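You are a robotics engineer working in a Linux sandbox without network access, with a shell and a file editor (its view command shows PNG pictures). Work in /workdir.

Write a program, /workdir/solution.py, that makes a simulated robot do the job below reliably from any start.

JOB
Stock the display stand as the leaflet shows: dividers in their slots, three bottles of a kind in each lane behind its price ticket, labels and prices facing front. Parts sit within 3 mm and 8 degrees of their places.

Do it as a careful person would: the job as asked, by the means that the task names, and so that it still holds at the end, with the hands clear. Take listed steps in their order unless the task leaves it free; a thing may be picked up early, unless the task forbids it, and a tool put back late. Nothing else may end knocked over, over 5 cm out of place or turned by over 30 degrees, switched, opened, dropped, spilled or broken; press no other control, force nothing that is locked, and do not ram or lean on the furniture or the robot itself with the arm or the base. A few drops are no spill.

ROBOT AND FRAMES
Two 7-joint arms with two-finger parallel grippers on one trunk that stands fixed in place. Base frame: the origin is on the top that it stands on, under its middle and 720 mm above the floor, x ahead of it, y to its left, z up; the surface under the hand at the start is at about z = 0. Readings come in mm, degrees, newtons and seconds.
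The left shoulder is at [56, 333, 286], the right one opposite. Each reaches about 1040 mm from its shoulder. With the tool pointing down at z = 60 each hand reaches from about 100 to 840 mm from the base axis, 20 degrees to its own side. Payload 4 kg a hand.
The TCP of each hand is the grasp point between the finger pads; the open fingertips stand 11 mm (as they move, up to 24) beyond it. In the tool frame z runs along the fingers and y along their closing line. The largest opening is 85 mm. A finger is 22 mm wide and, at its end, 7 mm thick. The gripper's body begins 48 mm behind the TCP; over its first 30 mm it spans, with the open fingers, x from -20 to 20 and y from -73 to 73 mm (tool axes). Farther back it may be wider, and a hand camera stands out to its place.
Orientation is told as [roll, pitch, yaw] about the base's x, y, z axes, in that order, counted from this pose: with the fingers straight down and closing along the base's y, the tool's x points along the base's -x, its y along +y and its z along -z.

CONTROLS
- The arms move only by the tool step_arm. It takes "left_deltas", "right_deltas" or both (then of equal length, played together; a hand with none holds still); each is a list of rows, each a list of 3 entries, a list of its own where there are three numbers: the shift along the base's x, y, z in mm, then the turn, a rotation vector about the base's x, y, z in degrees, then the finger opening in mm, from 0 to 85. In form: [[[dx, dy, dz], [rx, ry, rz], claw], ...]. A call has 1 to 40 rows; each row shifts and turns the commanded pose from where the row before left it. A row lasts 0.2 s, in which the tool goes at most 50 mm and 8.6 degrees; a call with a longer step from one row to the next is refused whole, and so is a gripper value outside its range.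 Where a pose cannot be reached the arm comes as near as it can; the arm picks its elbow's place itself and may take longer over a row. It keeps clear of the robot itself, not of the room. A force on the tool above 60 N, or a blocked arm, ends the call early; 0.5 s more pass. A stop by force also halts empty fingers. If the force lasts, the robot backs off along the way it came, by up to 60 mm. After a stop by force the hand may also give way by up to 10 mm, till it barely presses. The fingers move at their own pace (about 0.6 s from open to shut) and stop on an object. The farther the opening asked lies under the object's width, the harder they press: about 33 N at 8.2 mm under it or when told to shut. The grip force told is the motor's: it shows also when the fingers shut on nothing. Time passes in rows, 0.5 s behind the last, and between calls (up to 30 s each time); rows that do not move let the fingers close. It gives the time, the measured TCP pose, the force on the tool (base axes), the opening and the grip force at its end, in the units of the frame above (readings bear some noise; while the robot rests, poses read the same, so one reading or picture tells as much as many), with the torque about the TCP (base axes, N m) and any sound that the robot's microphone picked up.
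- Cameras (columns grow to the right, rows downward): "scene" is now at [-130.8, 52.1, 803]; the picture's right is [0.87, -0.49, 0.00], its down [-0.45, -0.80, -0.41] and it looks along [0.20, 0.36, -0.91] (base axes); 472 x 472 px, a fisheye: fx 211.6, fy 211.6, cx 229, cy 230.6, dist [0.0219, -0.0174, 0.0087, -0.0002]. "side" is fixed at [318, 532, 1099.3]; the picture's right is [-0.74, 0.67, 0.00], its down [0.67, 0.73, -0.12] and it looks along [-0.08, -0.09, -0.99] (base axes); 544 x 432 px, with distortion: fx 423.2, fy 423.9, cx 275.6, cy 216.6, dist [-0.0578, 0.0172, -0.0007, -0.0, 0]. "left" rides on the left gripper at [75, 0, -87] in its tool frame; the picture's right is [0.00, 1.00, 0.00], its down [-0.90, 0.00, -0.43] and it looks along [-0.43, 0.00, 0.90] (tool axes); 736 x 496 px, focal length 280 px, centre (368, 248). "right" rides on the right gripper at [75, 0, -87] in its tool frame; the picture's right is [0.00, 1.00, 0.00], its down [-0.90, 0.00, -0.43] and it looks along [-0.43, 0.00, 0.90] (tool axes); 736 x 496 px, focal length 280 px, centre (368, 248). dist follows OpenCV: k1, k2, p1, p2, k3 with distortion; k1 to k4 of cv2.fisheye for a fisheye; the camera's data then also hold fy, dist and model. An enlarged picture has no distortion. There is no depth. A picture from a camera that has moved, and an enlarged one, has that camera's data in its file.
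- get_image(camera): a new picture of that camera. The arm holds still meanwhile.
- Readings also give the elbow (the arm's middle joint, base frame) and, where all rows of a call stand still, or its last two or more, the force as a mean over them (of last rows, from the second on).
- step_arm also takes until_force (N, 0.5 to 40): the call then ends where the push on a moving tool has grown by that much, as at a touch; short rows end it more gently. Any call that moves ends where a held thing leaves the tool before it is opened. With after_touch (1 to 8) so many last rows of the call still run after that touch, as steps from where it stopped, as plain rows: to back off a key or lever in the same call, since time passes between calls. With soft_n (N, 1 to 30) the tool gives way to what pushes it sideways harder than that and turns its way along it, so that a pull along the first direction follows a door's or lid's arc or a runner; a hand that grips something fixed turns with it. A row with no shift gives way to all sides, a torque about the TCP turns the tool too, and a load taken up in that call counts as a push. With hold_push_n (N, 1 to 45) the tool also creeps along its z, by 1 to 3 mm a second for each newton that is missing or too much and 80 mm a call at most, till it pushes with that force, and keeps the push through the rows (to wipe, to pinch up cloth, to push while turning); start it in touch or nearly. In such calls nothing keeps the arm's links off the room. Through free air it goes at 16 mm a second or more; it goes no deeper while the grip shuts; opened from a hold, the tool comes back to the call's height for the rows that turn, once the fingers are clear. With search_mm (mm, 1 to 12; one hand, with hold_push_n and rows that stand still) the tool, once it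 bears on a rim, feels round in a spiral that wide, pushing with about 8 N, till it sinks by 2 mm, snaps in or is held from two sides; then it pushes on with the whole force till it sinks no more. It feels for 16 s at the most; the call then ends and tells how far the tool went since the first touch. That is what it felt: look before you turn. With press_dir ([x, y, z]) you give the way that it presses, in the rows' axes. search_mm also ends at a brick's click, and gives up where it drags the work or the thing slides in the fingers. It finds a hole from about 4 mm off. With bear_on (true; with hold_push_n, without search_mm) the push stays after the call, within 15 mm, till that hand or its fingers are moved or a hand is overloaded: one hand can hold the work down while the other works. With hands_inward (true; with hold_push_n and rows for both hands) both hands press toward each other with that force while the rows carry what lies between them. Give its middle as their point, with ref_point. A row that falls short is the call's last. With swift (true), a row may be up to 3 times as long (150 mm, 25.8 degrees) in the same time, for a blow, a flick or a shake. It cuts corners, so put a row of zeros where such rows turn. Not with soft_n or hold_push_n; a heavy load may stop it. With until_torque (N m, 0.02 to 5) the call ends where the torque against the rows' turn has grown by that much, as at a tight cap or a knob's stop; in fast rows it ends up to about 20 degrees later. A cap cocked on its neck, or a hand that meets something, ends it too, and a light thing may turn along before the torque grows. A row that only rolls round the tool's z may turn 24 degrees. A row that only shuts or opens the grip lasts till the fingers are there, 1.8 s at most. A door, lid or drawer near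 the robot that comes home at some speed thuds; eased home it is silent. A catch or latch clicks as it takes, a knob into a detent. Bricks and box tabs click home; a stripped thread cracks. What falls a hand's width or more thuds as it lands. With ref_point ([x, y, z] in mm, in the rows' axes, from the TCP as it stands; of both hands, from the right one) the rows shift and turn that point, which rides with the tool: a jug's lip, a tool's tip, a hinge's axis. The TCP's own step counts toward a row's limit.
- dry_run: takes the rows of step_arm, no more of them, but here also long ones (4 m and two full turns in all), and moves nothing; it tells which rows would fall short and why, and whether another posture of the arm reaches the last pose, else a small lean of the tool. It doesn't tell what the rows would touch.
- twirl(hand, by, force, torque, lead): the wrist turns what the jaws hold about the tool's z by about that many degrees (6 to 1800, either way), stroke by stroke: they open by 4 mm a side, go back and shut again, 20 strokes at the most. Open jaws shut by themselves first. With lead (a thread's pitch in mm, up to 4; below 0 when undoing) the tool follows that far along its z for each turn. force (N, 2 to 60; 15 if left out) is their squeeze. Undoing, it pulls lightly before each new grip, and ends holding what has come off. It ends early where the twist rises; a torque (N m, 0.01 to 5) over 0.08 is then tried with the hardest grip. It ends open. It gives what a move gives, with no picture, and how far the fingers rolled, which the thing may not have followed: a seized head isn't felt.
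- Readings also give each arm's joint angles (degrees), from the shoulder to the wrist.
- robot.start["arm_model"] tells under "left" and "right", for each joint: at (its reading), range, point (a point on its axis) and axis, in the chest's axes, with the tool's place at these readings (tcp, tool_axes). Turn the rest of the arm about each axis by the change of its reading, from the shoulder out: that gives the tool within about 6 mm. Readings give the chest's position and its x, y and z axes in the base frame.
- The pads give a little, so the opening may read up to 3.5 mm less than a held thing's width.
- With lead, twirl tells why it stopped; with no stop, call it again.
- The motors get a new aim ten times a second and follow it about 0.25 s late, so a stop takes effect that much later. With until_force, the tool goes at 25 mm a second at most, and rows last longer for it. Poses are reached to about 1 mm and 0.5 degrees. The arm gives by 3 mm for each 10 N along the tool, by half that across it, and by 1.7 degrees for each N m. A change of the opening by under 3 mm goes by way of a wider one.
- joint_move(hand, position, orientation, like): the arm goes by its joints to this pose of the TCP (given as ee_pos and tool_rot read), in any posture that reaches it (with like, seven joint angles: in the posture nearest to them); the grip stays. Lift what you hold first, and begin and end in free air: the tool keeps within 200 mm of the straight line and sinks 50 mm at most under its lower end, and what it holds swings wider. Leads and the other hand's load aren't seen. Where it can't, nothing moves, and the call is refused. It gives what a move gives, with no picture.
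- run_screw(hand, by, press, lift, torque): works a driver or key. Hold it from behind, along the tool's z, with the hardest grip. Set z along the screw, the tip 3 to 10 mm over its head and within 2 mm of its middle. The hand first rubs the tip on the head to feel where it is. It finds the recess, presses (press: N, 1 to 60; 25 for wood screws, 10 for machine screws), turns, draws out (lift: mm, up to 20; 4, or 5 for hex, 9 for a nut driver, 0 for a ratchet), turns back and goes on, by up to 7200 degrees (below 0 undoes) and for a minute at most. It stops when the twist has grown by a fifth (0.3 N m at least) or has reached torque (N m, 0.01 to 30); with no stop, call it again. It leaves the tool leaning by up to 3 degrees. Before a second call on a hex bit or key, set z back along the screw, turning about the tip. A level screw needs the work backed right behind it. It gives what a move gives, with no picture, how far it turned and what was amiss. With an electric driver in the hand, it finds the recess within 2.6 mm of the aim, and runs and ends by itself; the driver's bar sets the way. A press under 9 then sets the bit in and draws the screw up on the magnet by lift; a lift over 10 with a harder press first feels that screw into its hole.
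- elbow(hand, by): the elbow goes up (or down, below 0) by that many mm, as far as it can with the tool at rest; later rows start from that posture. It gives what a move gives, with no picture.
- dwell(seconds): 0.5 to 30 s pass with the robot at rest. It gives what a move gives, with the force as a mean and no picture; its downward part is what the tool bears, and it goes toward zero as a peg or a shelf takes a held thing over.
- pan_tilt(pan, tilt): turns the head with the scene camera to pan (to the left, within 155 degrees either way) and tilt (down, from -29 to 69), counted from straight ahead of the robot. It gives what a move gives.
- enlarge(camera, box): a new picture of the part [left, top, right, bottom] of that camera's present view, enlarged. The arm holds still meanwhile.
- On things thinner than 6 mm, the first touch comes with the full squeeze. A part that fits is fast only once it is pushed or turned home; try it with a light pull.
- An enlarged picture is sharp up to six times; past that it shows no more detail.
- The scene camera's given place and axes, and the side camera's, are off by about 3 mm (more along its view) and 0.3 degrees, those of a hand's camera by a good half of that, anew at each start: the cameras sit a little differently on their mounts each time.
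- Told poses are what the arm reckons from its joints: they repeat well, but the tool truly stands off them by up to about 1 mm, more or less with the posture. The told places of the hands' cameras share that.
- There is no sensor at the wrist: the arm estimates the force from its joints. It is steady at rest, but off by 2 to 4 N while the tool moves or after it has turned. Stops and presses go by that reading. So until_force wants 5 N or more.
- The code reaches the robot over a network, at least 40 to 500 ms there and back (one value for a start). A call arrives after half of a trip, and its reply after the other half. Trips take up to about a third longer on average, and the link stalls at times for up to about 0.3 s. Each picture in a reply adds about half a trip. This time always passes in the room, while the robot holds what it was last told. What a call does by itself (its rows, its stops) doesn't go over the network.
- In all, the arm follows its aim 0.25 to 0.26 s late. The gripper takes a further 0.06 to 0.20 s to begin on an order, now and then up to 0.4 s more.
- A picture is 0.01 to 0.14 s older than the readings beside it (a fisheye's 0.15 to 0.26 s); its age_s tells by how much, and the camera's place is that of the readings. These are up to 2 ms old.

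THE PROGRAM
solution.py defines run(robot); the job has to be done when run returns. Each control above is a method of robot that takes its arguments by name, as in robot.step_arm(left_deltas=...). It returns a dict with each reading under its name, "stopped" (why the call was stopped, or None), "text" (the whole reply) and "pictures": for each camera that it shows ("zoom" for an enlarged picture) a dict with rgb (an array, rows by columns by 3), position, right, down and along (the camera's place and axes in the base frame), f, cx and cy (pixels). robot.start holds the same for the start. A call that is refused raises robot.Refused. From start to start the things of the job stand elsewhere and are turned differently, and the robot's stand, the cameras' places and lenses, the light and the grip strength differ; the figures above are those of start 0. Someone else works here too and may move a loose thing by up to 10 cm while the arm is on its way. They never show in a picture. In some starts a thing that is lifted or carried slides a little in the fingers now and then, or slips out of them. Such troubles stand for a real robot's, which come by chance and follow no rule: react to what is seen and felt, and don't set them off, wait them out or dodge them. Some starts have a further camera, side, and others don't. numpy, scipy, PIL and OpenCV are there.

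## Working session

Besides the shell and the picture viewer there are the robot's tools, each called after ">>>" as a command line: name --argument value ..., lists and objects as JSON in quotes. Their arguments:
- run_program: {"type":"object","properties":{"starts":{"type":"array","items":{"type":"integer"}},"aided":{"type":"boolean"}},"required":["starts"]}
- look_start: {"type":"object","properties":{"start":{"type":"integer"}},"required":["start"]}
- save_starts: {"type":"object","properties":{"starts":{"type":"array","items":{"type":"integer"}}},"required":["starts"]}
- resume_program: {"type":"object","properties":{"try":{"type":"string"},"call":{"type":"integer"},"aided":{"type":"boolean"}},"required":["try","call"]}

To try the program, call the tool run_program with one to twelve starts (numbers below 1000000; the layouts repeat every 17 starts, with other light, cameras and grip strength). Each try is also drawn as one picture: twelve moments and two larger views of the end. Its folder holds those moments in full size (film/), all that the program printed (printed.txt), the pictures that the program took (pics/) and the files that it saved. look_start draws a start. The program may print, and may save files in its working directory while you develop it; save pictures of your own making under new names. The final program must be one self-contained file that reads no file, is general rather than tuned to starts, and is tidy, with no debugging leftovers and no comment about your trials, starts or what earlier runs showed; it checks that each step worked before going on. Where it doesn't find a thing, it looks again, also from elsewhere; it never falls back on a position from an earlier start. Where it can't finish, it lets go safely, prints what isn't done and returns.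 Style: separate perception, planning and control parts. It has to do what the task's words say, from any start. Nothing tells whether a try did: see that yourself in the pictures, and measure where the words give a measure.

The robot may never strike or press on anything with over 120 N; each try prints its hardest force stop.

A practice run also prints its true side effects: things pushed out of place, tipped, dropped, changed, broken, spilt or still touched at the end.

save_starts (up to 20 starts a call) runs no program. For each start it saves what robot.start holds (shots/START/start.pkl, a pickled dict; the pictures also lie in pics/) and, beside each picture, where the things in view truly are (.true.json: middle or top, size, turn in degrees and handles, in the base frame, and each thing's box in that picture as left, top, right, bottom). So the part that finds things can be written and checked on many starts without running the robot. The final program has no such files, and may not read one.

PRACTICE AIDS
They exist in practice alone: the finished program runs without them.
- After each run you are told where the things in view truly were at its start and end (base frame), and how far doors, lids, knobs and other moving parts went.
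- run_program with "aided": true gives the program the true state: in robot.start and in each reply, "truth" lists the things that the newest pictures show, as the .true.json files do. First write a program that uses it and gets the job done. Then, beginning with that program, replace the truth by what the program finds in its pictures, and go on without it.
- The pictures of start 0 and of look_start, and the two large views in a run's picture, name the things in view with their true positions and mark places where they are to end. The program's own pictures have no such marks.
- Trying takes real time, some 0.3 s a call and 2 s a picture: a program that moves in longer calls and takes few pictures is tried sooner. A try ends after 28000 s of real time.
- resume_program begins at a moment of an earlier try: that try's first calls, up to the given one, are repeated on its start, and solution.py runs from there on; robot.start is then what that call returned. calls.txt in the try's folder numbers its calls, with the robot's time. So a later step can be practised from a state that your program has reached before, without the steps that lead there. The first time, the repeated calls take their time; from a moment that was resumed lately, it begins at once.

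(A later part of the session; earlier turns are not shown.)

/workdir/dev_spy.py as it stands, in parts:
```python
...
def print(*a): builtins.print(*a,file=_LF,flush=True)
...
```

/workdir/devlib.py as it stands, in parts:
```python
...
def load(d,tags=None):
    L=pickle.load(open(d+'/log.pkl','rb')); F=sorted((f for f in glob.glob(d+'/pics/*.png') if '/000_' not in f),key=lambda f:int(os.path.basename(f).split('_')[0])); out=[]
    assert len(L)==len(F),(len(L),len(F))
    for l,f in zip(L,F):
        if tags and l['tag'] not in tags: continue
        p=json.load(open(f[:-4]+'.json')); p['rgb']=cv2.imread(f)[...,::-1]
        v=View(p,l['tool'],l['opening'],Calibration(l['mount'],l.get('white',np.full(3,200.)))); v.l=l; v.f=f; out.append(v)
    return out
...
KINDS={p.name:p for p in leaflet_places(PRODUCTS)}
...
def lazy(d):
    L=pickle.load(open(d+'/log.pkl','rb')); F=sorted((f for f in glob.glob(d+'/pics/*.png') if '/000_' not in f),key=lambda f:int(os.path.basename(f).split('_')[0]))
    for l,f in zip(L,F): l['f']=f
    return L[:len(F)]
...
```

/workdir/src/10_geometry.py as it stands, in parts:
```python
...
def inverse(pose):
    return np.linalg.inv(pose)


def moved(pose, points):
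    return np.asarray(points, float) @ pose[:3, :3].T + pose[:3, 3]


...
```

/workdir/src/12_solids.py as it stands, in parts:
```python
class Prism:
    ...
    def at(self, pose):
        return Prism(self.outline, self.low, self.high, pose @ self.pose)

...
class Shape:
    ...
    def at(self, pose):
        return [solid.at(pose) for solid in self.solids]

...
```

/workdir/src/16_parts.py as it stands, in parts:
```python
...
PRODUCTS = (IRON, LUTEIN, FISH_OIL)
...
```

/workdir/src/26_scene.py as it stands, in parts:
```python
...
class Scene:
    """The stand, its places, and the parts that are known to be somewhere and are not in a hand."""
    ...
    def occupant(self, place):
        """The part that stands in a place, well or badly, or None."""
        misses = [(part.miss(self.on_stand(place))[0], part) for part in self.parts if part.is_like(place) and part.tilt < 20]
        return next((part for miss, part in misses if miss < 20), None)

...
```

View /workdir/v/a.png

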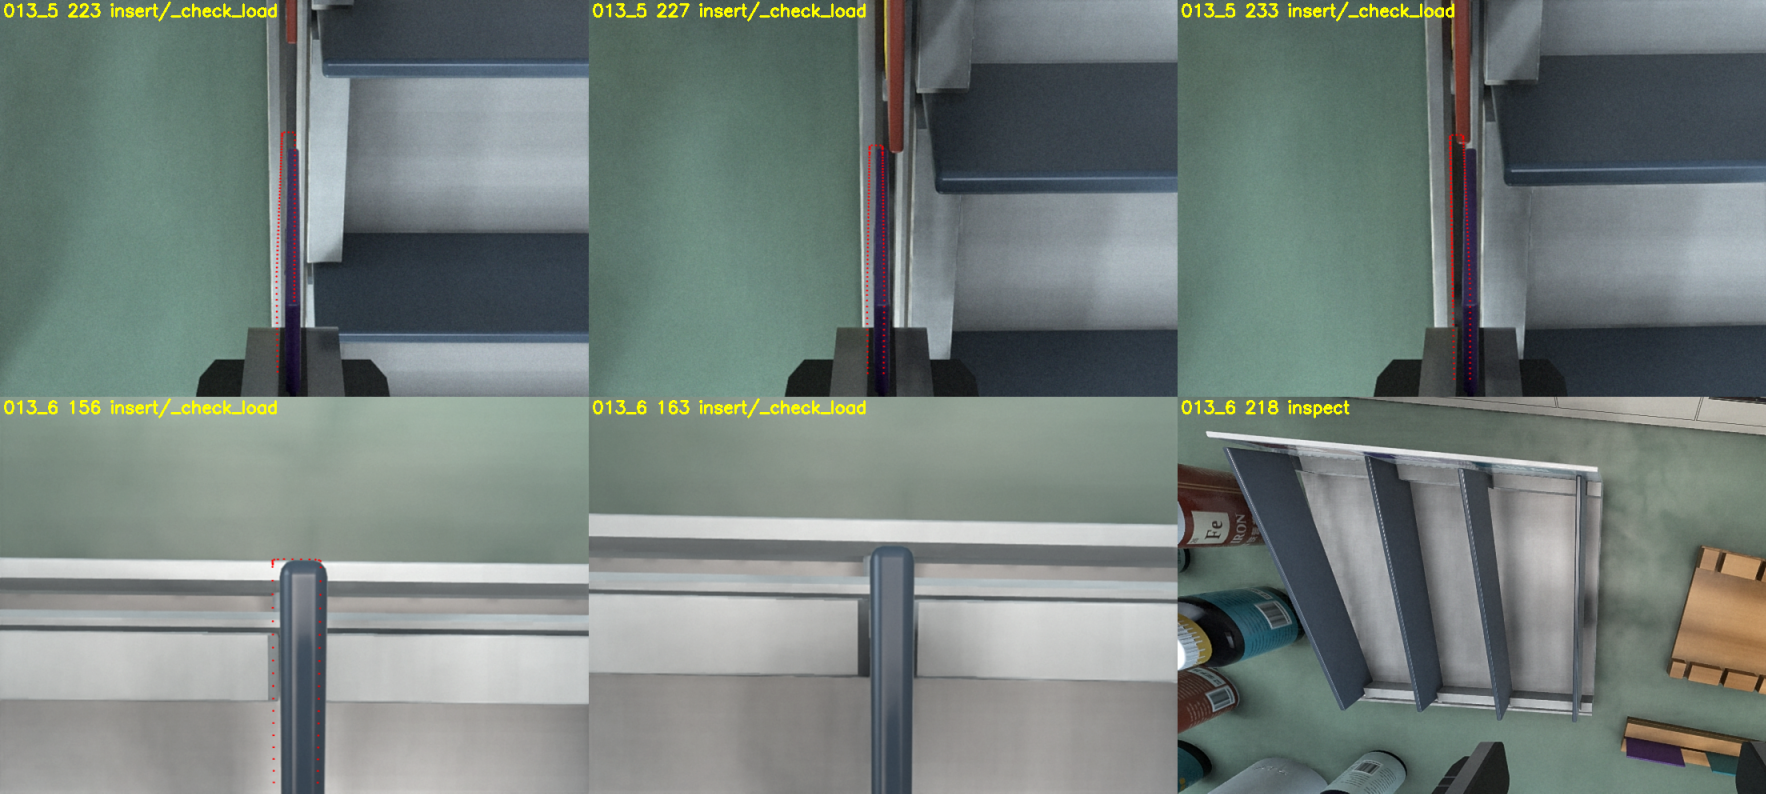

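```bash
cd /workdir && cat > t22.py <<'EOF'
exec(open('devlib.py').read())
import re
R=[]
for d in sys.argv[1:]:
    L=lazy(d); C=pickle.load(open(d+'/calls.pkl','rb'))
    G=[list(g) for k,g in itertools.groupby(L,key=lambda l:l['tag']) if k.endswith('inspect')]
    rel=[]
    for line in open(d+'/log.txt'):
        if line.startswith('=='): k=int(line.split()[-1])
        m=re.match(r'   release \[(\d+) .*?\] \[(.*?)\] \[(.*)\]',line)
        if m and k>=7: rel.append((int(m[1]),k,np.array(m[2].split(),float),m[3]))
    for g in G:
        new=[r for r in rel if r[0]<g[0]['n']]; rel=rel[len(new):]
        if not new or len(g)<4: continue
        sc=Scene(g[-1]['stand'],PRODUCTS); sc.parts=[KINDS[n].at(p) for n,p in g[-1]['parts']]
        for n,k,off,F in {r[1]:r for r in new}.values():
            p=sc.occupant(sc.places[k])
            if not p: continue
            l=[l for l in L if l['n']<n][-1]; s=l['side']
            e=moved(inverse(sc.stand),p.middle)-sc.places[k].middle
            Rt=(inverse(l['tool'])@sc.stand)[:3,:3]; dd=Rt@((e-off)*[1,1,0]); R.append(np.r_[off,e,dd])
            if np.linalg.norm(dd)>float(os.environ.get('M',0)): print(d[14:],k,s[0],n,'off',off.round(1),'seen',e[:2].round(1),'diff(tool)',dd[:2].round(1),'F',F,'w',C[n-1][2][s+'_width'],C[n][2][s+'_width'],'T' if C[n-1][2]['stopped'] else '')
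R=np.array(R); print(len(R),R.mean(0),R.std(0))
EOF
python3 t22.py runs/013_start* | sed -E 's/ +/ /g'; cat dev_rel.py | tail -32
```

```text
3 7 l 282 off [0.1 0.1 0.2] seen [0.4 0.2] diff(tool) [-0.3 0.1] F 0.2, -0.5, -0.9 w 46.4 46.8 
3 8 l 305 off [-0.7 0.2 -0.5] seen [-0.5 -0.4] diff(tool) [-0.2 -0.7] F -0.2, -1.7, 0.1 w 40.8 42.3 
3 9 l 328 off [-0.1 -0.5 0.4] seen [-0.4 0.1] diff(tool) [0.3 0.6] F -1.4, -2.6, -2.5 w 40.0 40.5 
5 7 l 382 off [ 0.4 0.2 -0.3] seen [-0.1 -0.3] diff(tool) [0.1 0.7] F 2.3, 1.0, 1.4 w 46.0 47.3 
5 8 l 405 off [ 0.4 0.2 -0.2] seen [ 1. -0.8] diff(tool) [-0.5 -1. ] F 0.4, -0.5, -0.4 w 40.8 42.4 
5 9 l 438 off [-0.8 -0.4 0.3] seen [-2.6 0.2] diff(tool) [ 1.6 -0.3] F 0.6, 0.7, 4.5 w 39.5 42.9 
5 9 l 475 off [ 0.5 0.1 -0.4] seen [0.4 0.2] diff(tool) [0.1 0.1] F -1.2, -1.8, -0.3 w 40.0 40.0 
5 10 l 512 off [-0.2 0.3 -0.1] seen [-0.6 -0.1] diff(tool) [-0.5 -0.1] F 0.9, 0.8, 2.4 w 46.0 47.6 T
5 11 l 535 off [ 0.6 -0.6 -0.2] seen [ 0.6 -0.2] diff(tool) [ 0.3 -0.2] F 0.2, -1.6, -0.4 w 40.8 41.6 
5 12 l 558 off [-0.5 0.2 -0. ] seen [ 0.5 -0.6] diff(tool) [ 0.8 -1. ] F -0.3, 2.6, -0.4 w 40.0 40.0 
5 13 r 596 off [-0.7 0.3 1.1] seen [-0.3 0.8] diff(tool) [-0.5 -0.2] F 1.5, -1.7, 0.4 w 46.3 47.3 
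5 14 r 622 off [ 0.6 -0.7 -0.7] seen [ 0.6 -0.3] diff(tool) [0.4 0.3] F -2.3, -0.6, -1.7 w 40.3 42.4 
5 15 r 645 off [ 0.4 -0.9 1. ] seen [ 1. -0.4] diff(tool) [-0.8 -0.1] F -1.1, -2.8, 3.9 w 39.5 40.8 
6 7 r 407 off [-1. 0. 0.5] seen [-1. -0.1] diff(tool) [-0.1 0. ] F 0.0, 0.0, 2.8 w 46.0 46.7 
6 8 l 485 off [ 0.2 0.6 -0.3] seen [ 0.3 -3.6] diff(tool) [-0. -4.1] F 1.4, 1.6, 2.6 w 40.7 41.4 
6 9 l 515 off [-0.5 0. 0.3] seen [-0.1 1.6] diff(tool) [1.2 0.8] F -0.2, 1.2, -1.3 w 39.9 40.3 
6 8 l 551 off [-0.6 -0.1 -0.8] seen [-0.8 4.1] diff(tool) [0.2 4.1] F -1.2, -1.4, 1.0 w 40.7 41.4 
6 8 l 587 off [-0.1 0.5 -1. ] seen [ 0.4 -6.1] diff(tool) [-0.4 -6.6] F -0.8, -0.2, 1.0 w 40.7 41.4 
6 8 l 621 off [ 0.3 -0.4 -1.3] seen [ 0.3 -0.2] diff(tool) [0. 0.2] F -0.5, -1.1, -2.6 w 40.7 42.6 
6 10 l 658 off [-0. 0.7 0.5] seen [0. 0.2] diff(tool) [-0.5 -0.2] F 0.0, 2.7, 1.9 w 46.0 47.1 
6 11 l 681 off [-0.6 0.4 0.7] seen [-0.3 0.3] diff(tool) [ 0. -0.3] F 1.6, 0.8, 2.0 w 40.7 41.4 
6 12 l 706 off [-0.2 -0.6 1.9] seen [-0.1 0.8] diff(tool) [-1.4 -0.1] F 0.7, 0.5, 4.3 w 39.9 40.3 
6 13 r 752 off [0.3 0.3 1. ] seen [1. 0.4] diff(tool) [-0.1 0.7] F -1.4, -2.4, 1.5 w 46.4 47.5 
6 14 r 775 off [ 0.2 0.5 -0.6] seen [ 0.1 -0.7] diff(tool) [-1.2 0.5] F 1.8, 0.3, -1.1 w 40.7 42.2 
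6 15 r 799 off [-1.1 0.7 2. ] seen [0.5 2.4] diff(tool) [-2.4 0.1] F -2.7, 0.3, 4.6 w 39.5 40.3 
6 15 r 834 off [-0.4 0.1 1.4] seen [1.2 0.8] diff(tool) [-1.5 -1.1] F 0.5, -0.4, 3.4 w 39.5 39.9 
8 7 l 343 off [0.3 0.4 1.1] seen [0.4 0.8] diff(tool) [-0.4 -0.1] F -1.5, 1.3, 2.3 w 46.5 47.6 
8 8 l 366 off [-0.1 -0.7 -0.5] seen [-0.3 -0.9] diff(tool) [-0. 0.2] F -0.6, -0.2, -1.5 w 40.5 42.3 
8 9 l 389 off [0.4 0.8 0.5] seen [0.7 0.5] diff(tool) [ 0.2 -0.4] F -1.2, -0.7, 3.4 w 40.0 40.5 
8 10 l 424 off [-0.8 -0.2 0.3] seen [-0.5 0.5] diff(tool) [-0.6 -0.3] F 1.2, 1.9, 2.8 w 46.5 47.1 
8 11 r 534 off [ 0. -1.1 0.3] seen [ 0.8 -0.8] diff(tool) [0.3 0.8] F 0.9, 0.9, 0.9 w 40.7 42.3 
8 12 r 559 off [ 0.6 -0. -0.2] seen [-1.1 -1.3] diff(tool) [2.1 0.4] F 0.8, -0.4, 3.8 w 39.6 40.0 
8 11 l 596 off [ 0.4 -0.3 0.1] seen [ 0.2 -0.1] diff(tool) [-0.3 0.1] F 1.8, 2.8, 2.9 w 40.5 42.3 
8 13 l 631 off [-0.6 -0.1 0.6] seen [-0.2 0.8] diff(tool) [-0.7 -0.6] F 0.7, -1.4, -2.0 w 46.5 46.7 
8 14 l 659 off [0.5 1. 0. ] seen [0.2 1.4] diff(tool) [ 0.2 -0.4] F -0.5, 0.1, 0.3 w 40.7 41.6 
8 15 l 682 off [-0.2 0.4 -0. ] seen [0.1 0.2] diff(tool) [ 0.3 -0.1] F 1.8, 1.5, -0.3 w 39.6 40.5 
9 7 r 351 off [-0. 0.5 0.6] seen [0. 0.1] diff(tool) [ 0. -0.4] F 0.6, 0.9, 1.5 w 46.3 46.8 
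9 8 r 374 off [-0.1 0.1 -0.4] seen [0.3 1. ] diff(tool) [-0.4 0.9] F 0.6, 0.6, 0.4 w 40.3 42.5 
9 9 r 397 off [-0.1 -0.6 0. ] seen [-0.5 -1.3] diff(tool) [ 0.4 -0.7] F 0.2, -0.1, 0.9 w 40.1 40.1 
9 8 r 431 off [0.5 0.2 0.6] seen [0.6 0.7] diff(tool) [-0.1 0.6] F -0.4, -0.3, -0.9 w 40.8 42.0 
9 10 r 466 off [-0.1 0.8 0.7] seen [0.2 0.8] diff(tool) [0.1 0.2] F 0.3, -0.2, 2.4 w 46.1 47.3 
9 11 r 489 off [ 0.9 -0.1 -0.1] seen [0.4 0.7] diff(tool) [ 0.8 -0.4] F 0.5, 0.2, 1.5 w 40.8 42.5 
9 12 r 513 off [ 0.3 -0.2 1.3] seen [-0.8 -1.8] diff(tool) [1.8 0.1] F -1.0, -1.9, 4.7 w 39.6 40.3 
9 13 r 548 off [0.6 0. 0.2] seen [0.4 0.4] diff(tool) [0.4 0.1] F -0.5, -0.4, 2.8 w 46.1 47.5 
9 14 l 573 off [ 0.6 -0.7 -0. ] seen [ 0.1 -0.7] diff(tool) [-0.2 -0.4] F 0.9, -0.3, 2.6 w 40.8 42.5 
9 15 l 596 off [-0.2 -1.2 0.2] seen [ 0. -0.2] diff(tool) [0.9 0.3] F -0.5, -1.3, 1.9 w 40.1 40.1 
46 [-0.02 0. 0.22 0.06 -0.02 -0.04 -0.01 -0.18 -0.05] [0.49 0.51 0.7 0.67 1.43 0.2 0.8 1.38 0.2 ]


def run(robot):
    np.set_printoptions(suppress=True,precision=1,linewidth=200)
    robot.start['arm_model']={'left': {'at': [-51.07, 33.78, -82.44, 98.49, 34.23, 78.7, 142.55], 'range': [[-175.0, 175.0], [-126.0, 126.0], [-175.0, 175.0], [2.0, 145.0], [-175.0, 175.0], [-117.0, 117.0], [-175.0, 175.0]], 'point': [[60.0, 330.0, -128.3], [55.8, 333.4, 0.0], [124.3, 428.4, 174.9], [195.2, 514.7, 353.3], [354.9, 385.9, 316.2], [437.4, 322.7, 295.5], [437.4, 322.6, 128.0]], 'axis': [[0.0, 0.0, -1.0], [-0.7779, 0.6283, 0.0], [0.3493, 0.4325, 0.8312], [0.4154, 0.7237, -0.5511], [0.7791, -0.5958, -0.1951], [0.6076, 0.7943, 0.0007], [0.0011, 0.0001, -1.0]], 'slides': [False, False, False, False, False, False, False], 'tcp': [437.6, 322.6, -14.0], 'tool_axes': [[-1.0, -0.0007, -0.0011], [-0.0007, 1.0, 0.0001], [0.0011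, 0.0001, -1.0]]}, 'right': {'at': [42.01, 19.15, -2.95, 85.93, 1.04, 75.01, 134.93], 'range': [[-175.0, 175.0], [-126.0, 126.0], [-175.0, 175.0], [2.0, 145.0], [-175.0, 175.0], [-117.0, 117.0], [-175.0, 175.0]], 'point': [[60.0, -330.0, -128.3], [63.6, -334.0, 0.0], [119.1, -292.5, 198.8], [165.9, -241.8, 397.6], [303.6, -94.8, 343.6], [375.7, -22.3, 316.1], [375.6, -22.4, 148.6]], 'axis': [[0.0, 0.0, 1.0], [-0.6693, 0.743, 0.0], [-0.2437, -0.2195, -0.9447], [-0.7045, 0.7095, 0.0169], [-0.6822, -0.6836, 0.2597], [-0.7079, 0.7063, -0.0006], [0.0003, 0.0012, 1.0]], 'slides': [False, False, False, False, False, False, False], 'tcp': [375.5, -22.6, 6.6], 'tool_axes': [[-1.0, 0.0001, 0.0003], [0.0, 1.0, -0.0012], [-0.0003, -0.0012, -1.0]]}}
    arm=Arm(robot,'right'); arm.calibration=Calibration(np.array([[0.9999991548060095, 0.001261587695061009, 0.00031429882963812254, -1.3591558317500443], [-0.0012617422544755307, 0.9999990829474714, 0.0004920474566020084, -0.005943188353926349], [-0.00031367778039295024, -0.000492443604840342, 0.9999998295527586, 2.001128669139831], [0.0, 0.0, 0.0, 1.0]]),np.array([165.0, 183.0, 187.0])); held=np.array([[-0.9999989884400238, 0.0, -0.0014223638526373933, 0.05929262489908407], [0.0, 1.0, 0.0, 0.0], [0.0014223638526373933, 0.0, -0.9999989884400238, 104.74853882056199], [0.0, 0.0, 0.0, 1.0]])
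    part=Part(LUTEIN.bottle,LUTEIN,np.eye(4)); home=arm.pose.copy(); w=41; arm.claw=0
    def see():
        v=arm.look(); f=EdgeFit(part.shape,[v],lambda n:[home@nudge(n)@held],(2,2,.5,.1,.1,.01)).search(8).refine(); return f.numbers[:2]
    for k in range(36):
        a=see(); var=k%3
        for c in ([w+8],[w+1,w+8],[w-4,w-1,w+2,w+8])[var]: arm.grip(c)
        b=see(); arm.follow([arm.pose@shift(z=-45)],stride=12); c=see(); print(var,a,b-a,c-b,arm.opening)
        arm.claw=w+12; tool=home@shift(*c); arm.move([tool@shift(z=-30)]); arm.creep(tool); arm.grip(0)
        arm.move([shift(z=25)@home],stride=8); arm.creep(shift(z=-1)@home,stride=2)
    arm.grip(50)
```

```bash
cd /workdir && wc -l src/* && cat src/00_head.py src/10_geometry.py src/12_solids.py src/14_gripper.py src/16_parts.py
```

```text
    16 src/00_head.py
    79 src/10_geometry.py
   163 src/12_solids.py
    22 src/14_gripper.py
   141 src/16_parts.py
   239 src/20_view.py
    48 src/22_label.py
    96 src/24_spot.py
   404 src/26_scene.py
    96 src/30_kinematics.py
   126 src/32_grasps.py
   175 src/34_planner.py
   116 src/40_control.py
   227 src/42_hands.py
   184 src/50_job.py
  2132 total
"""Stocks the supplement display stand: dividers, price tickets, then the bottles row by row.

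Lengths are in mm and angles in degrees. Poses are 4 x 4 matrices in the robot's base frame.
The file has five parts: geometry, perception, planning, control and the job itself.
"""
import collections
import copy
import functools
import itertools
from dataclasses import dataclass

import cv2
import numpy as np
from scipy import ndimage, optimize
from scipy.spatial.transform import Rotation

# ======================================================================================
# Geometry: poses and the shapes of the things
# ======================================================================================

X, Y, Z = np.eye(3)
TOOL_DOWN = np.diag([-1.0, 1.0, -1.0, 1.0])


def shift(x=0.0, y=0.0, z=0.0):
    pose = np.eye(4)
    pose[:3, 3] = x, y, z
    return pose


def turn(rotation_vector):
    pose = np.eye(4)
    pose[:3, :3] = cv2.Rodrigues(np.radians(np.asarray(rotation_vector, float)))[0]
    return pose


def upright(x, y, z, yaw):
    return shift(x, y, z) @ turn(Z * yaw)


def inverse(pose):
    return np.linalg.inv(pose)


def moved(pose, points):
    return np.asarray(points, float) @ pose[:3, :3].T + pose[:3, 3]


def moved_by_each(poses, points):
    return points @ poses[:, :3, :3].transpose(0, 2, 1) + poses[:, None, :3, 3]


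def raised(pose, height):
    return shift(z=max(0.0, height - pose[2, 3])) @ pose


def turn_between(first, second):
    """Rotation vector, in base axes, that takes the first pose's axes to the second's."""
    return Rotation.from_matrix(second[:3, :3] @ first[:3, :3].T).as_rotvec(degrees=True)


def gap(first, second):
    return float(np.linalg.norm(first[:3, 3] - second[:3, 3]))


def unit(vectors):
    return vectors / (np.linalg.norm(vectors, axis=-1, keepdims=True) + 1e-12)


def dot(first, second):
    return (first * second).sum(-1)


def heading(vector):
    return np.degrees(np.arctan2(vector[..., 1], vector[..., 0]))


def angle_between(first, second):
    return np.degrees(np.arccos(np.clip(dot(unit(first), unit(second)), -1, 1)))


def angle_about(axis, first, second):
    """Signed angle from the first vector to the second, seen along a unit axis."""
    along = dot(first, second) - dot(first, axis) * dot(second, axis)
    return np.degrees(np.arctan2(dot(np.cross(first, second), axis), along))


def grid(xs, ys, zs):
    return np.stack(np.meshgrid(xs, ys, zs, indexing="ij"), -1).reshape(-1, 3).astype(float)


def wrapped(angle, period=360):
    return (angle + period / 2) % period - period / 2


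class Prism:
    """A convex solid: an anticlockwise outline in the xy plane of a pose, drawn out along its z."""

    def __init__(self, outline, low, high, pose=np.eye(4)):
        self.outline, self.low, self.high, self.pose = np.array(outline, float), low, high, pose
        sides = np.roll(self.outline, -1, axis=0) - self.outline
        normals = unit(np.column_stack([sides[:, 1], -sides[:, 0], np.zeros(len(sides))]))
        self.normals = np.vstack([normals, Z, -Z]) @ pose[:3, :3].T
        self.offsets = np.r_[dot(normals[:, :2], self.outline), high, -low] + self.normals @ pose[:3, 3]
        self.ends = [moved(pose, np.column_stack([self.outline, np.full(len(sides), z)])) for z in (low, high)]
        self.corners = np.vstack(self.ends)
        self.middle = self.corners.mean(0)
        self.radius = np.linalg.norm(self.corners - self.middle, axis=1).max()

    def at(self, pose):
        return Prism(self.outline, self.low, self.high, pose @ self.pose)

    def distance(self, points):
        """A lower bound of the distance to the solid; below 0 inside it."""
        return (points @ self.normals.T - self.offsets).max(-1)

    def hides(self, eye, points, margin=0.0):
        """Whether the solid, grown by a margin, stands between the eye and each point."""
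        room = self.offsets + margin - self.normals @ eye
        rate = (points - eye) @ self.normals.T + 1e-9
        enter = np.where(rate < 0, room / rate, 0).max(-1)
        leave = np.where(rate > 0, room / rate, 1).min(-1)
        return np.maximum(enter, 0) < np.minimum(leave, 1)

    def outline_points(self):
        return np.vstack([self.ends[0] + share * (self.ends[1] - self.ends[0]) for share in np.linspace(0, 1, 12)])

    def edge_points(self, spacing):
        """Points along all edges, and the edges' directions there."""
        lines = list(zip(*self.ends))
        for end in self.ends:
            lines += zip(end, np.roll(end, -1, axis=0))
        return points_along(lines, spacing)


def points_along(lines, spacing):
    points, directions = [], []
    for start, stop in np.asarray(lines, float):
        count = int(np.linalg.norm(stop - start) / spacing + 1.37)
        points.append(start + np.outer((np.arange(count) + 0.5) / count, stop - start))
        directions.append(np.tile(unit(stop - start), (count, 1)))
    return np.vstack(points), np.vstack(directions)


def block(xs, ys, zs):
    return Prism([(xs[0], ys[0]), (xs[1], ys[0]), (xs[1], ys[1]), (xs[0], ys[1])], *zs)


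def cylinder(radius, low, high):
    angles = np.linspace(0, 2 * np.pi, 20, endpoint=False)
    return Prism(radius * np.column_stack([np.cos(angles), np.sin(angles)]), low, high)


def along_x(outline_yz, xs):
    return Prism(outline_yz, *xs, turn(unit(X + Y + Z) * 120))


def along_y(outline_xz, ys):
    return Prism(outline_xz, -ys[1], -ys[0], turn(X * 90))


def bevelled(start, stop, low, high, bevel, at_start=True, at_stop=True):
    """The outline of a rectangle whose upper corners are cut off by a bevel (width, depth)."""
    width, depth = bevel
    last = [(stop, high - depth), (stop - width, high)] if at_stop else [(stop, high)]
    first = [(start + width, high), (start, high - depth)] if at_start else [(start, high)]
    return [(start, low), (stop, low)] + last + first


def hidden(solids, eye, points, margin=0.0):
    """Whether any of the solids stands between the eye and each point."""
    result, rays = np.zeros(len(points), bool), unit(points - eye)
    for solid in solids:
        towards = solid.middle - eye
        near = towards @ towards - (rays @ towards) ** 2 < (solid.radius + 3) ** 2
        if near.any():
            result[near] |= solid.hides(eye, points[near], margin)
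    return result


class Shape:
    """A rigid thing made of prisms, with the edges that a camera can see of it."""

    def __init__(self, solids, spacing=3.0, lowest_edge=-np.inf):
        self.solids = solids
        self.corners = np.vstack([solid.corners for solid in solids])
        edges = []
        for solid in solids:
            points, directions = solid.edge_points(spacing)
            free = points[:, 2] > lowest_edge
            for other in solids:
                free &= (other is solid) | (other.distance(points) > 0.2)
            edges.append(np.hstack([points, directions])[free])
        self._edges = np.vstack(edges)

    def edges(self, eye):
        """Rows of point and direction for the edges in sight of an eye, all in the thing's frame."""
        return self._edges[~hidden(self.solids, eye, self._edges[:, :3], -0.03)]

    def at(self, pose):
        return [solid.at(pose) for solid in self.solids]

    def skin(self):
        """Points all over the thing."""
        return np.vstack([self.corners] + [solid.edge_points(15)[0] for solid in self.solids])

    def core(self):
        """Points well inside the thing."""
        return self._within_box(grid(np.linspace(0.2, 0.8, 9), (0.2, 0.8), (0.2, 0.5, 0.8)))

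    def extent(self):
        """Points all through the box round the thing."""
        return self._within_box(grid(np.linspace(0, 1, 7), np.linspace(0, 1, 4), (0.2, 1)))

    def _within_box(self, shares):
        return self.corners.min(0) + np.ptp(self.corners, axis=0) * shares


class BottleShape(Shape):
    """A round bottle: its edges are rings, and outlines that depend on where the eye is."""

    def __init__(self, radius, label, shoulder, cap_radius, cap):
        self.radius, self.label, self.cap_radius, self.cap, self.height = radius, label, cap_radius, cap, cap[1]
        super().__init__([cylinder(radius, 0, shoulder), cylinder(cap_radius, shoulder, self.height)], spacing=200)
        angles = np.linspace(0, 2 * np.pi, 90, endpoint=False)
        outward = np.column_stack([np.cos(angles), np.sin(angles), 0 * angles])
        rings = [(cap_radius, self.height), (radius, label[0]), (radius, label[1])]
        self._edges = np.vstack([np.hstack([r * outward + z * Z, np.cross(Z, outward)]) for r, z in rings])

    def edges(self, eye):
        edges, lines = [super().edges(eye)], []
        for radius, heights in ((self.radius, self.label), (self.cap_radius, self.cap)):
            if np.hypot(*eye[:2]) > radius + 3:
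                aside = np.degrees(np.arccos(radius / np.hypot(*eye[:2])))
                ends = [(radius, 0, z) for z in heights]
                lines += [moved(turn(Z * (heading(eye) + angle)), ends) for angle in (-aside, aside)]
        if lines:
            edges.append(np.hstack(points_along(lines, 1.5)))
        return np.vstack(edges)


class PlateShape(Shape):
    """A thin plate standing in its xz plane. Its edges are rounded, so only its outline is sharp."""

    def __init__(self, length, thickness, height, rounding):
        self.length, self.thickness, self.height = length, thickness, height
        outline = bevelled(-thickness / 2, thickness / 2, 0, height, (rounding, rounding))
        super().__init__([along_x(outline, (-length / 2, length / 2))], spacing=1.0)

    def edges(self, eye):
        edges = super().edges(eye)
        return edges[self.solids[0].distance(edges[:, :3] + 0.2 * unit(edges[:, :3] - eye)) > 0]


TABLE = block((-2000, 2000), (-2000, 2000), (-50, 0))
MAST = block((-150, 35), (-40, 40), (0, 900))
CAMERA = np.array([75.0, 0.0, -87.0])
WIDE_OPEN = 85.0


def fingertip(opening):
    """How far the fingertips stand beyond the TCP: the fingers swing forward as they shut."""
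    return np.sqrt(57.5**2 - (opening / 2 - 5.7) ** 2) - 33.1


def gripper_solids(opening):
    """The palm, finger links and fingers in the tool frame."""
    half, tip = opening / 2, fingertip(opening)
    knuckle = -63.5 - 24 * opening / 85
    finger = [(half, tip), (half, tip - 38), (half + 16, tip - 38), (half + 13, tip - 14), (half + 7.5, tip)]
    links = np.float32([(half + 3, tip - 38), (half + 16, tip - 38), (half + 31, tip - 48), (half + 2, tip - 48),
                        (8, -75), (62 + opening / 14, knuckle + 3), (62 + opening / 14, knuckle - 6), (30, -92)])
    side = [along_x(finger, (-11, 11)), along_x(cv2.convexHull(links)[:, 0], (-18, 18))]
    return [block((-31, 31), (-42, 42), (-92, -64))] + side + [solid.at(turn(Z * 180)) for solid in side]


# The stand's frame: x to the right and y to the back as a customer sees it, z up from the table.
# A part's frame has its origin under its middle, and the stand's axes once it is in its place.
STAND_FLOOR = 14.0
STAND_MIDDLE = 3.5
SLOTS = (-102.0, -34.0, 34.0, 102.0)
LANES = (-68.0, 0.0, 68.0)
CHANNEL = -95.95
HOLDER_FLOOR = 8.0


def stand_shape():
    def between(centres, half_gap, top):
        xs = [-116] + [x + side * half_gap for x in centres for side in (-1, 1)] + [116]
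        return [bevelled(a, b, STAND_FLOOR, top, (1.5, 1.5), a > -116, b < 116) for a, b in zip(xs[::2], xs[1::2])]

    across = (-116, 116)
    solids = [block(across, (-101.5, 101.5), (0, STAND_FLOOR)), block(across, (98.7, 101.5), (STAND_FLOOR, 74)),
              along_x(bevelled(-101.5, -97.5, STAND_FLOOR, 23.2, (1.5, 1.5), at_start=False), across),
              along_x(bevelled(-94.4, -91.7, STAND_FLOOR, 23.2, (1.25, 1.5), at_stop=False), across)]
    solids += [along_y(outline, ys) for outline in between(SLOTS, 2.4, 32.2) for ys in ((-91.7, -82.8), (89.4, 98.7))]
    solids += [along_y(outline, (-97.5, -94.4)) for outline in between(LANES, 30.75, 23.2)]
    return Shape(solids, spacing=2.0, lowest_edge=0.5)


STAND = stand_shape()


DIVIDER = PlateShape(189.0, 4.0, 44.0, 0.6)
TICKET = PlateShape(60.0, 2.2, 42.0, 0.3)


# A paint is a list of the colours that a surface shows in light and in shade, as shares of white.
WHITE = ((1.0, 1.0, 1.0), (1.25, 1.25, 1.25))
ORANGE = ((0.85, 0.53, 0.28), (0.98, 0.74, 0.58), (0.5, 0.35, 0.17))
SLATE = ((0.12, 0.13, 0.13), (0.2, 0.22, 0.24), (0.33, 0.37, 0.43))
YELLOW = ((0.5, 0.5, 0.12), (1.0, 0.98, 0.25))
RED = ((0.3, 0.17, 0.12), (0.58, 0.3, 0.23))
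PURPLE = ((0.23, 0.16, 0.26), (0.45, 0.3, 0.58))
TEAL = ((0.17, 0.26, 0.25), (0.17, 0.35, 0.36), (0.2, 0.55, 0.58))
WOOD = ((0.63, 0.5, 0.37), (0.42, 0.32, 0.23))
SILVER = ((0.4, 0.45, 0.44), (0.8, 0.82, 0.82))


@dataclass(eq=False)
class Product:
    """A kind of bottle. The print on its label is a list of patches: from and to in degrees round
    the bottle from its front, from and to in height, and how much lighter than the label's ground."""
    name: str
    bottle: BottleShape
    pitch: float
    ticket_paint: tuple
    cap_paint: tuple
    label_paint: tuple
    print: list


IRON = Product("iron", BottleShape(26.0, (3.2, 77.0), 83, 23.0, (90, 113.0)), 53.7, RED, WHITE, RED, [
    (-27.5, 27.5, 49.5, 71.8, 1), (-16, 16, 54, 64, 0.7), (-27, 27, 37.3, 44.5, 0.55), (-45, 45, 26, 33.3, 0.5),
    (-27.5, 27.5, 18, 22, 0.25), (-32, 32, 6.8, 11.7, 0.45), (-63.5, -56, 0, 80, 0.4), (56, 63.5, 0, 80, 0.4),
    (-176, -69, 18, 46.5, 0.08), (84, 176, 7, 46.5, 0.08), (-177, -117.5, 6.5, 16.5, 1), (-174, -121, 9.5, 13.7, 0.7),
    (133.5, 178.5, 6.5, 27.5, 1), (137, 175, 11, 25.8, 0.65)])
LUTEIN = Product("lutein", BottleShape(25.5, (5.6, 68.1), 74, 20.6, (84, 101.0)), 52.7, PURPLE, ORANGE, SILVER, [
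    (-29, 30, 53.3, 63, -0.75), (-42, 42, 43.3, 49.5, -0.35), (-39, 40, 36.4, 38.7, -0.8), (-32, 33, 33.2, 35.2, -0.8),
    (-25, 26, 30, 31.7, -0.8), (-18, 19, 26.8, 28.3, -0.8), (-11, 12, 23.7, 25, -0.8), (-24, 24, 16, 19.8, -0.2),
    (-27, 28, 8.8, 13, -0.45), (-176, -138, 30.5, 58.5, -0.13), (-133, -74, 31, 58.5, -0.15), (85, 127, 21, 58.5, -0.13),
    (134, 176, 42, 58.5, -0.13), (-177, -118, 20.5, 28.5, 0.2), (-174, -120, 22.7, 26.6, -0.35),
    (133.5, 178.5, 20.5, 40.3, 0.25), (137, 175, 25, 38.7, -0.45)])
FISH_OIL = Product("fish oil", BottleShape(27.3, (9.1, 58.7), 66, 19.7, (80, 94.0)), 56.6, TEAL, WHITE, TEAL, [
    (-39, 39, 47, 53, 0.45), (-40, 40, 35.5, 42, 0.5), (-25, 28, 20.3, 24, 0.25),
    *[(middle - 8.5, middle + 8.5, 26.7, 31.3, 0.7) for middle in (-41, -20.5, 0, 20.5, 41)],
    (-176, -72, 22, 53.5, -0.06), (85, 176, 16, 53.5, -0.06), (-25, 26, 12, 16, -0.1),
    (-176.5, -118, 14, 20.5, 1), (-174, -120, 15.3, 19.3, 0.65), (133.5, 178.5, 14, 34.7, 1), (137, 175, 18.6, 33, 0.45)])
PRODUCTS = (IRON, LUTEIN, FISH_OIL)


@dataclass(eq=False)
class Part:
    """A divider, ticket or bottle, or the place of one. clarity tells how well a bottle's label was read."""
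    shape: Shape
    product: Product
    pose: np.ndarray
    clarity: float = 0.0

    @property
    def is_bottle(self):
        return isinstance(self.shape, BottleShape)

    @property
    def name(self):
        return f"{self.product.name} {'bottle' if self.is_bottle else 'ticket'}" if self.product else "divider"

    @property
    def middle(self):
        return moved(self.pose, Z * self.shape.height / 2)

    @property
    def solids(self):
        return self.shape.at(self.pose)

    @property
    def tilt(self):
        return angle_between(self.pose[:3, 2], Z)

    @property
    def stands(self):
        return self.tilt < 2.5

    @property
    def twins(self):
        """The upright poses in which the part looks the same."""
        return [self.pose, self.pose @ turn(Z * 180)] if self.shape is DIVIDER else [self.pose]

    def at(self, pose):
        return Part(self.shape, self.product, pose, self.clarity)

    def flipped(self, axis):
        """The part's pose after half a turn about one of its axes through its middle."""
        return self.pose @ shift(z=self.shape.height / 2) @ turn(axis * 180) @ shift(z=-self.shape.height / 2)

    def is_like(self, other):
        return self.shape is other.shape and self.product is other.product

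    def overlaps(self, other):
        points = moved(inverse(other.pose) @ self.pose, self.shape.core)
        return min(solid.distance(points).min() for solid in other.shape.solids) < (0 if other.is_bottle else 5)

    def miss(self, place):
        """How many mm and degrees the part is off a place."""
        angle = min(np.linalg.norm(turn_between(self.pose, pose)) for pose in place.twins)
        return np.linalg.norm(self.middle - place.middle), angle


def leaflet_places(products):
    """The parts' places in the stand's frame, in the leaflet's order, for the lanes' products."""
    lanes = list(zip(LANES, products))
    return ([Part(DIVIDER, None, upright(x, STAND_MIDDLE, STAND_FLOOR, 90)) for x in SLOTS]
            + [Part(TICKET, product, shift(x, CHANNEL, STAND_FLOOR)) for x, product in lanes]
            + [Part(product.bottle, product, shift(x, STAND_MIDDLE + row * product.pitch, STAND_FLOOR))
               for row in (1, 0, -1) for x, product in lanes])
```

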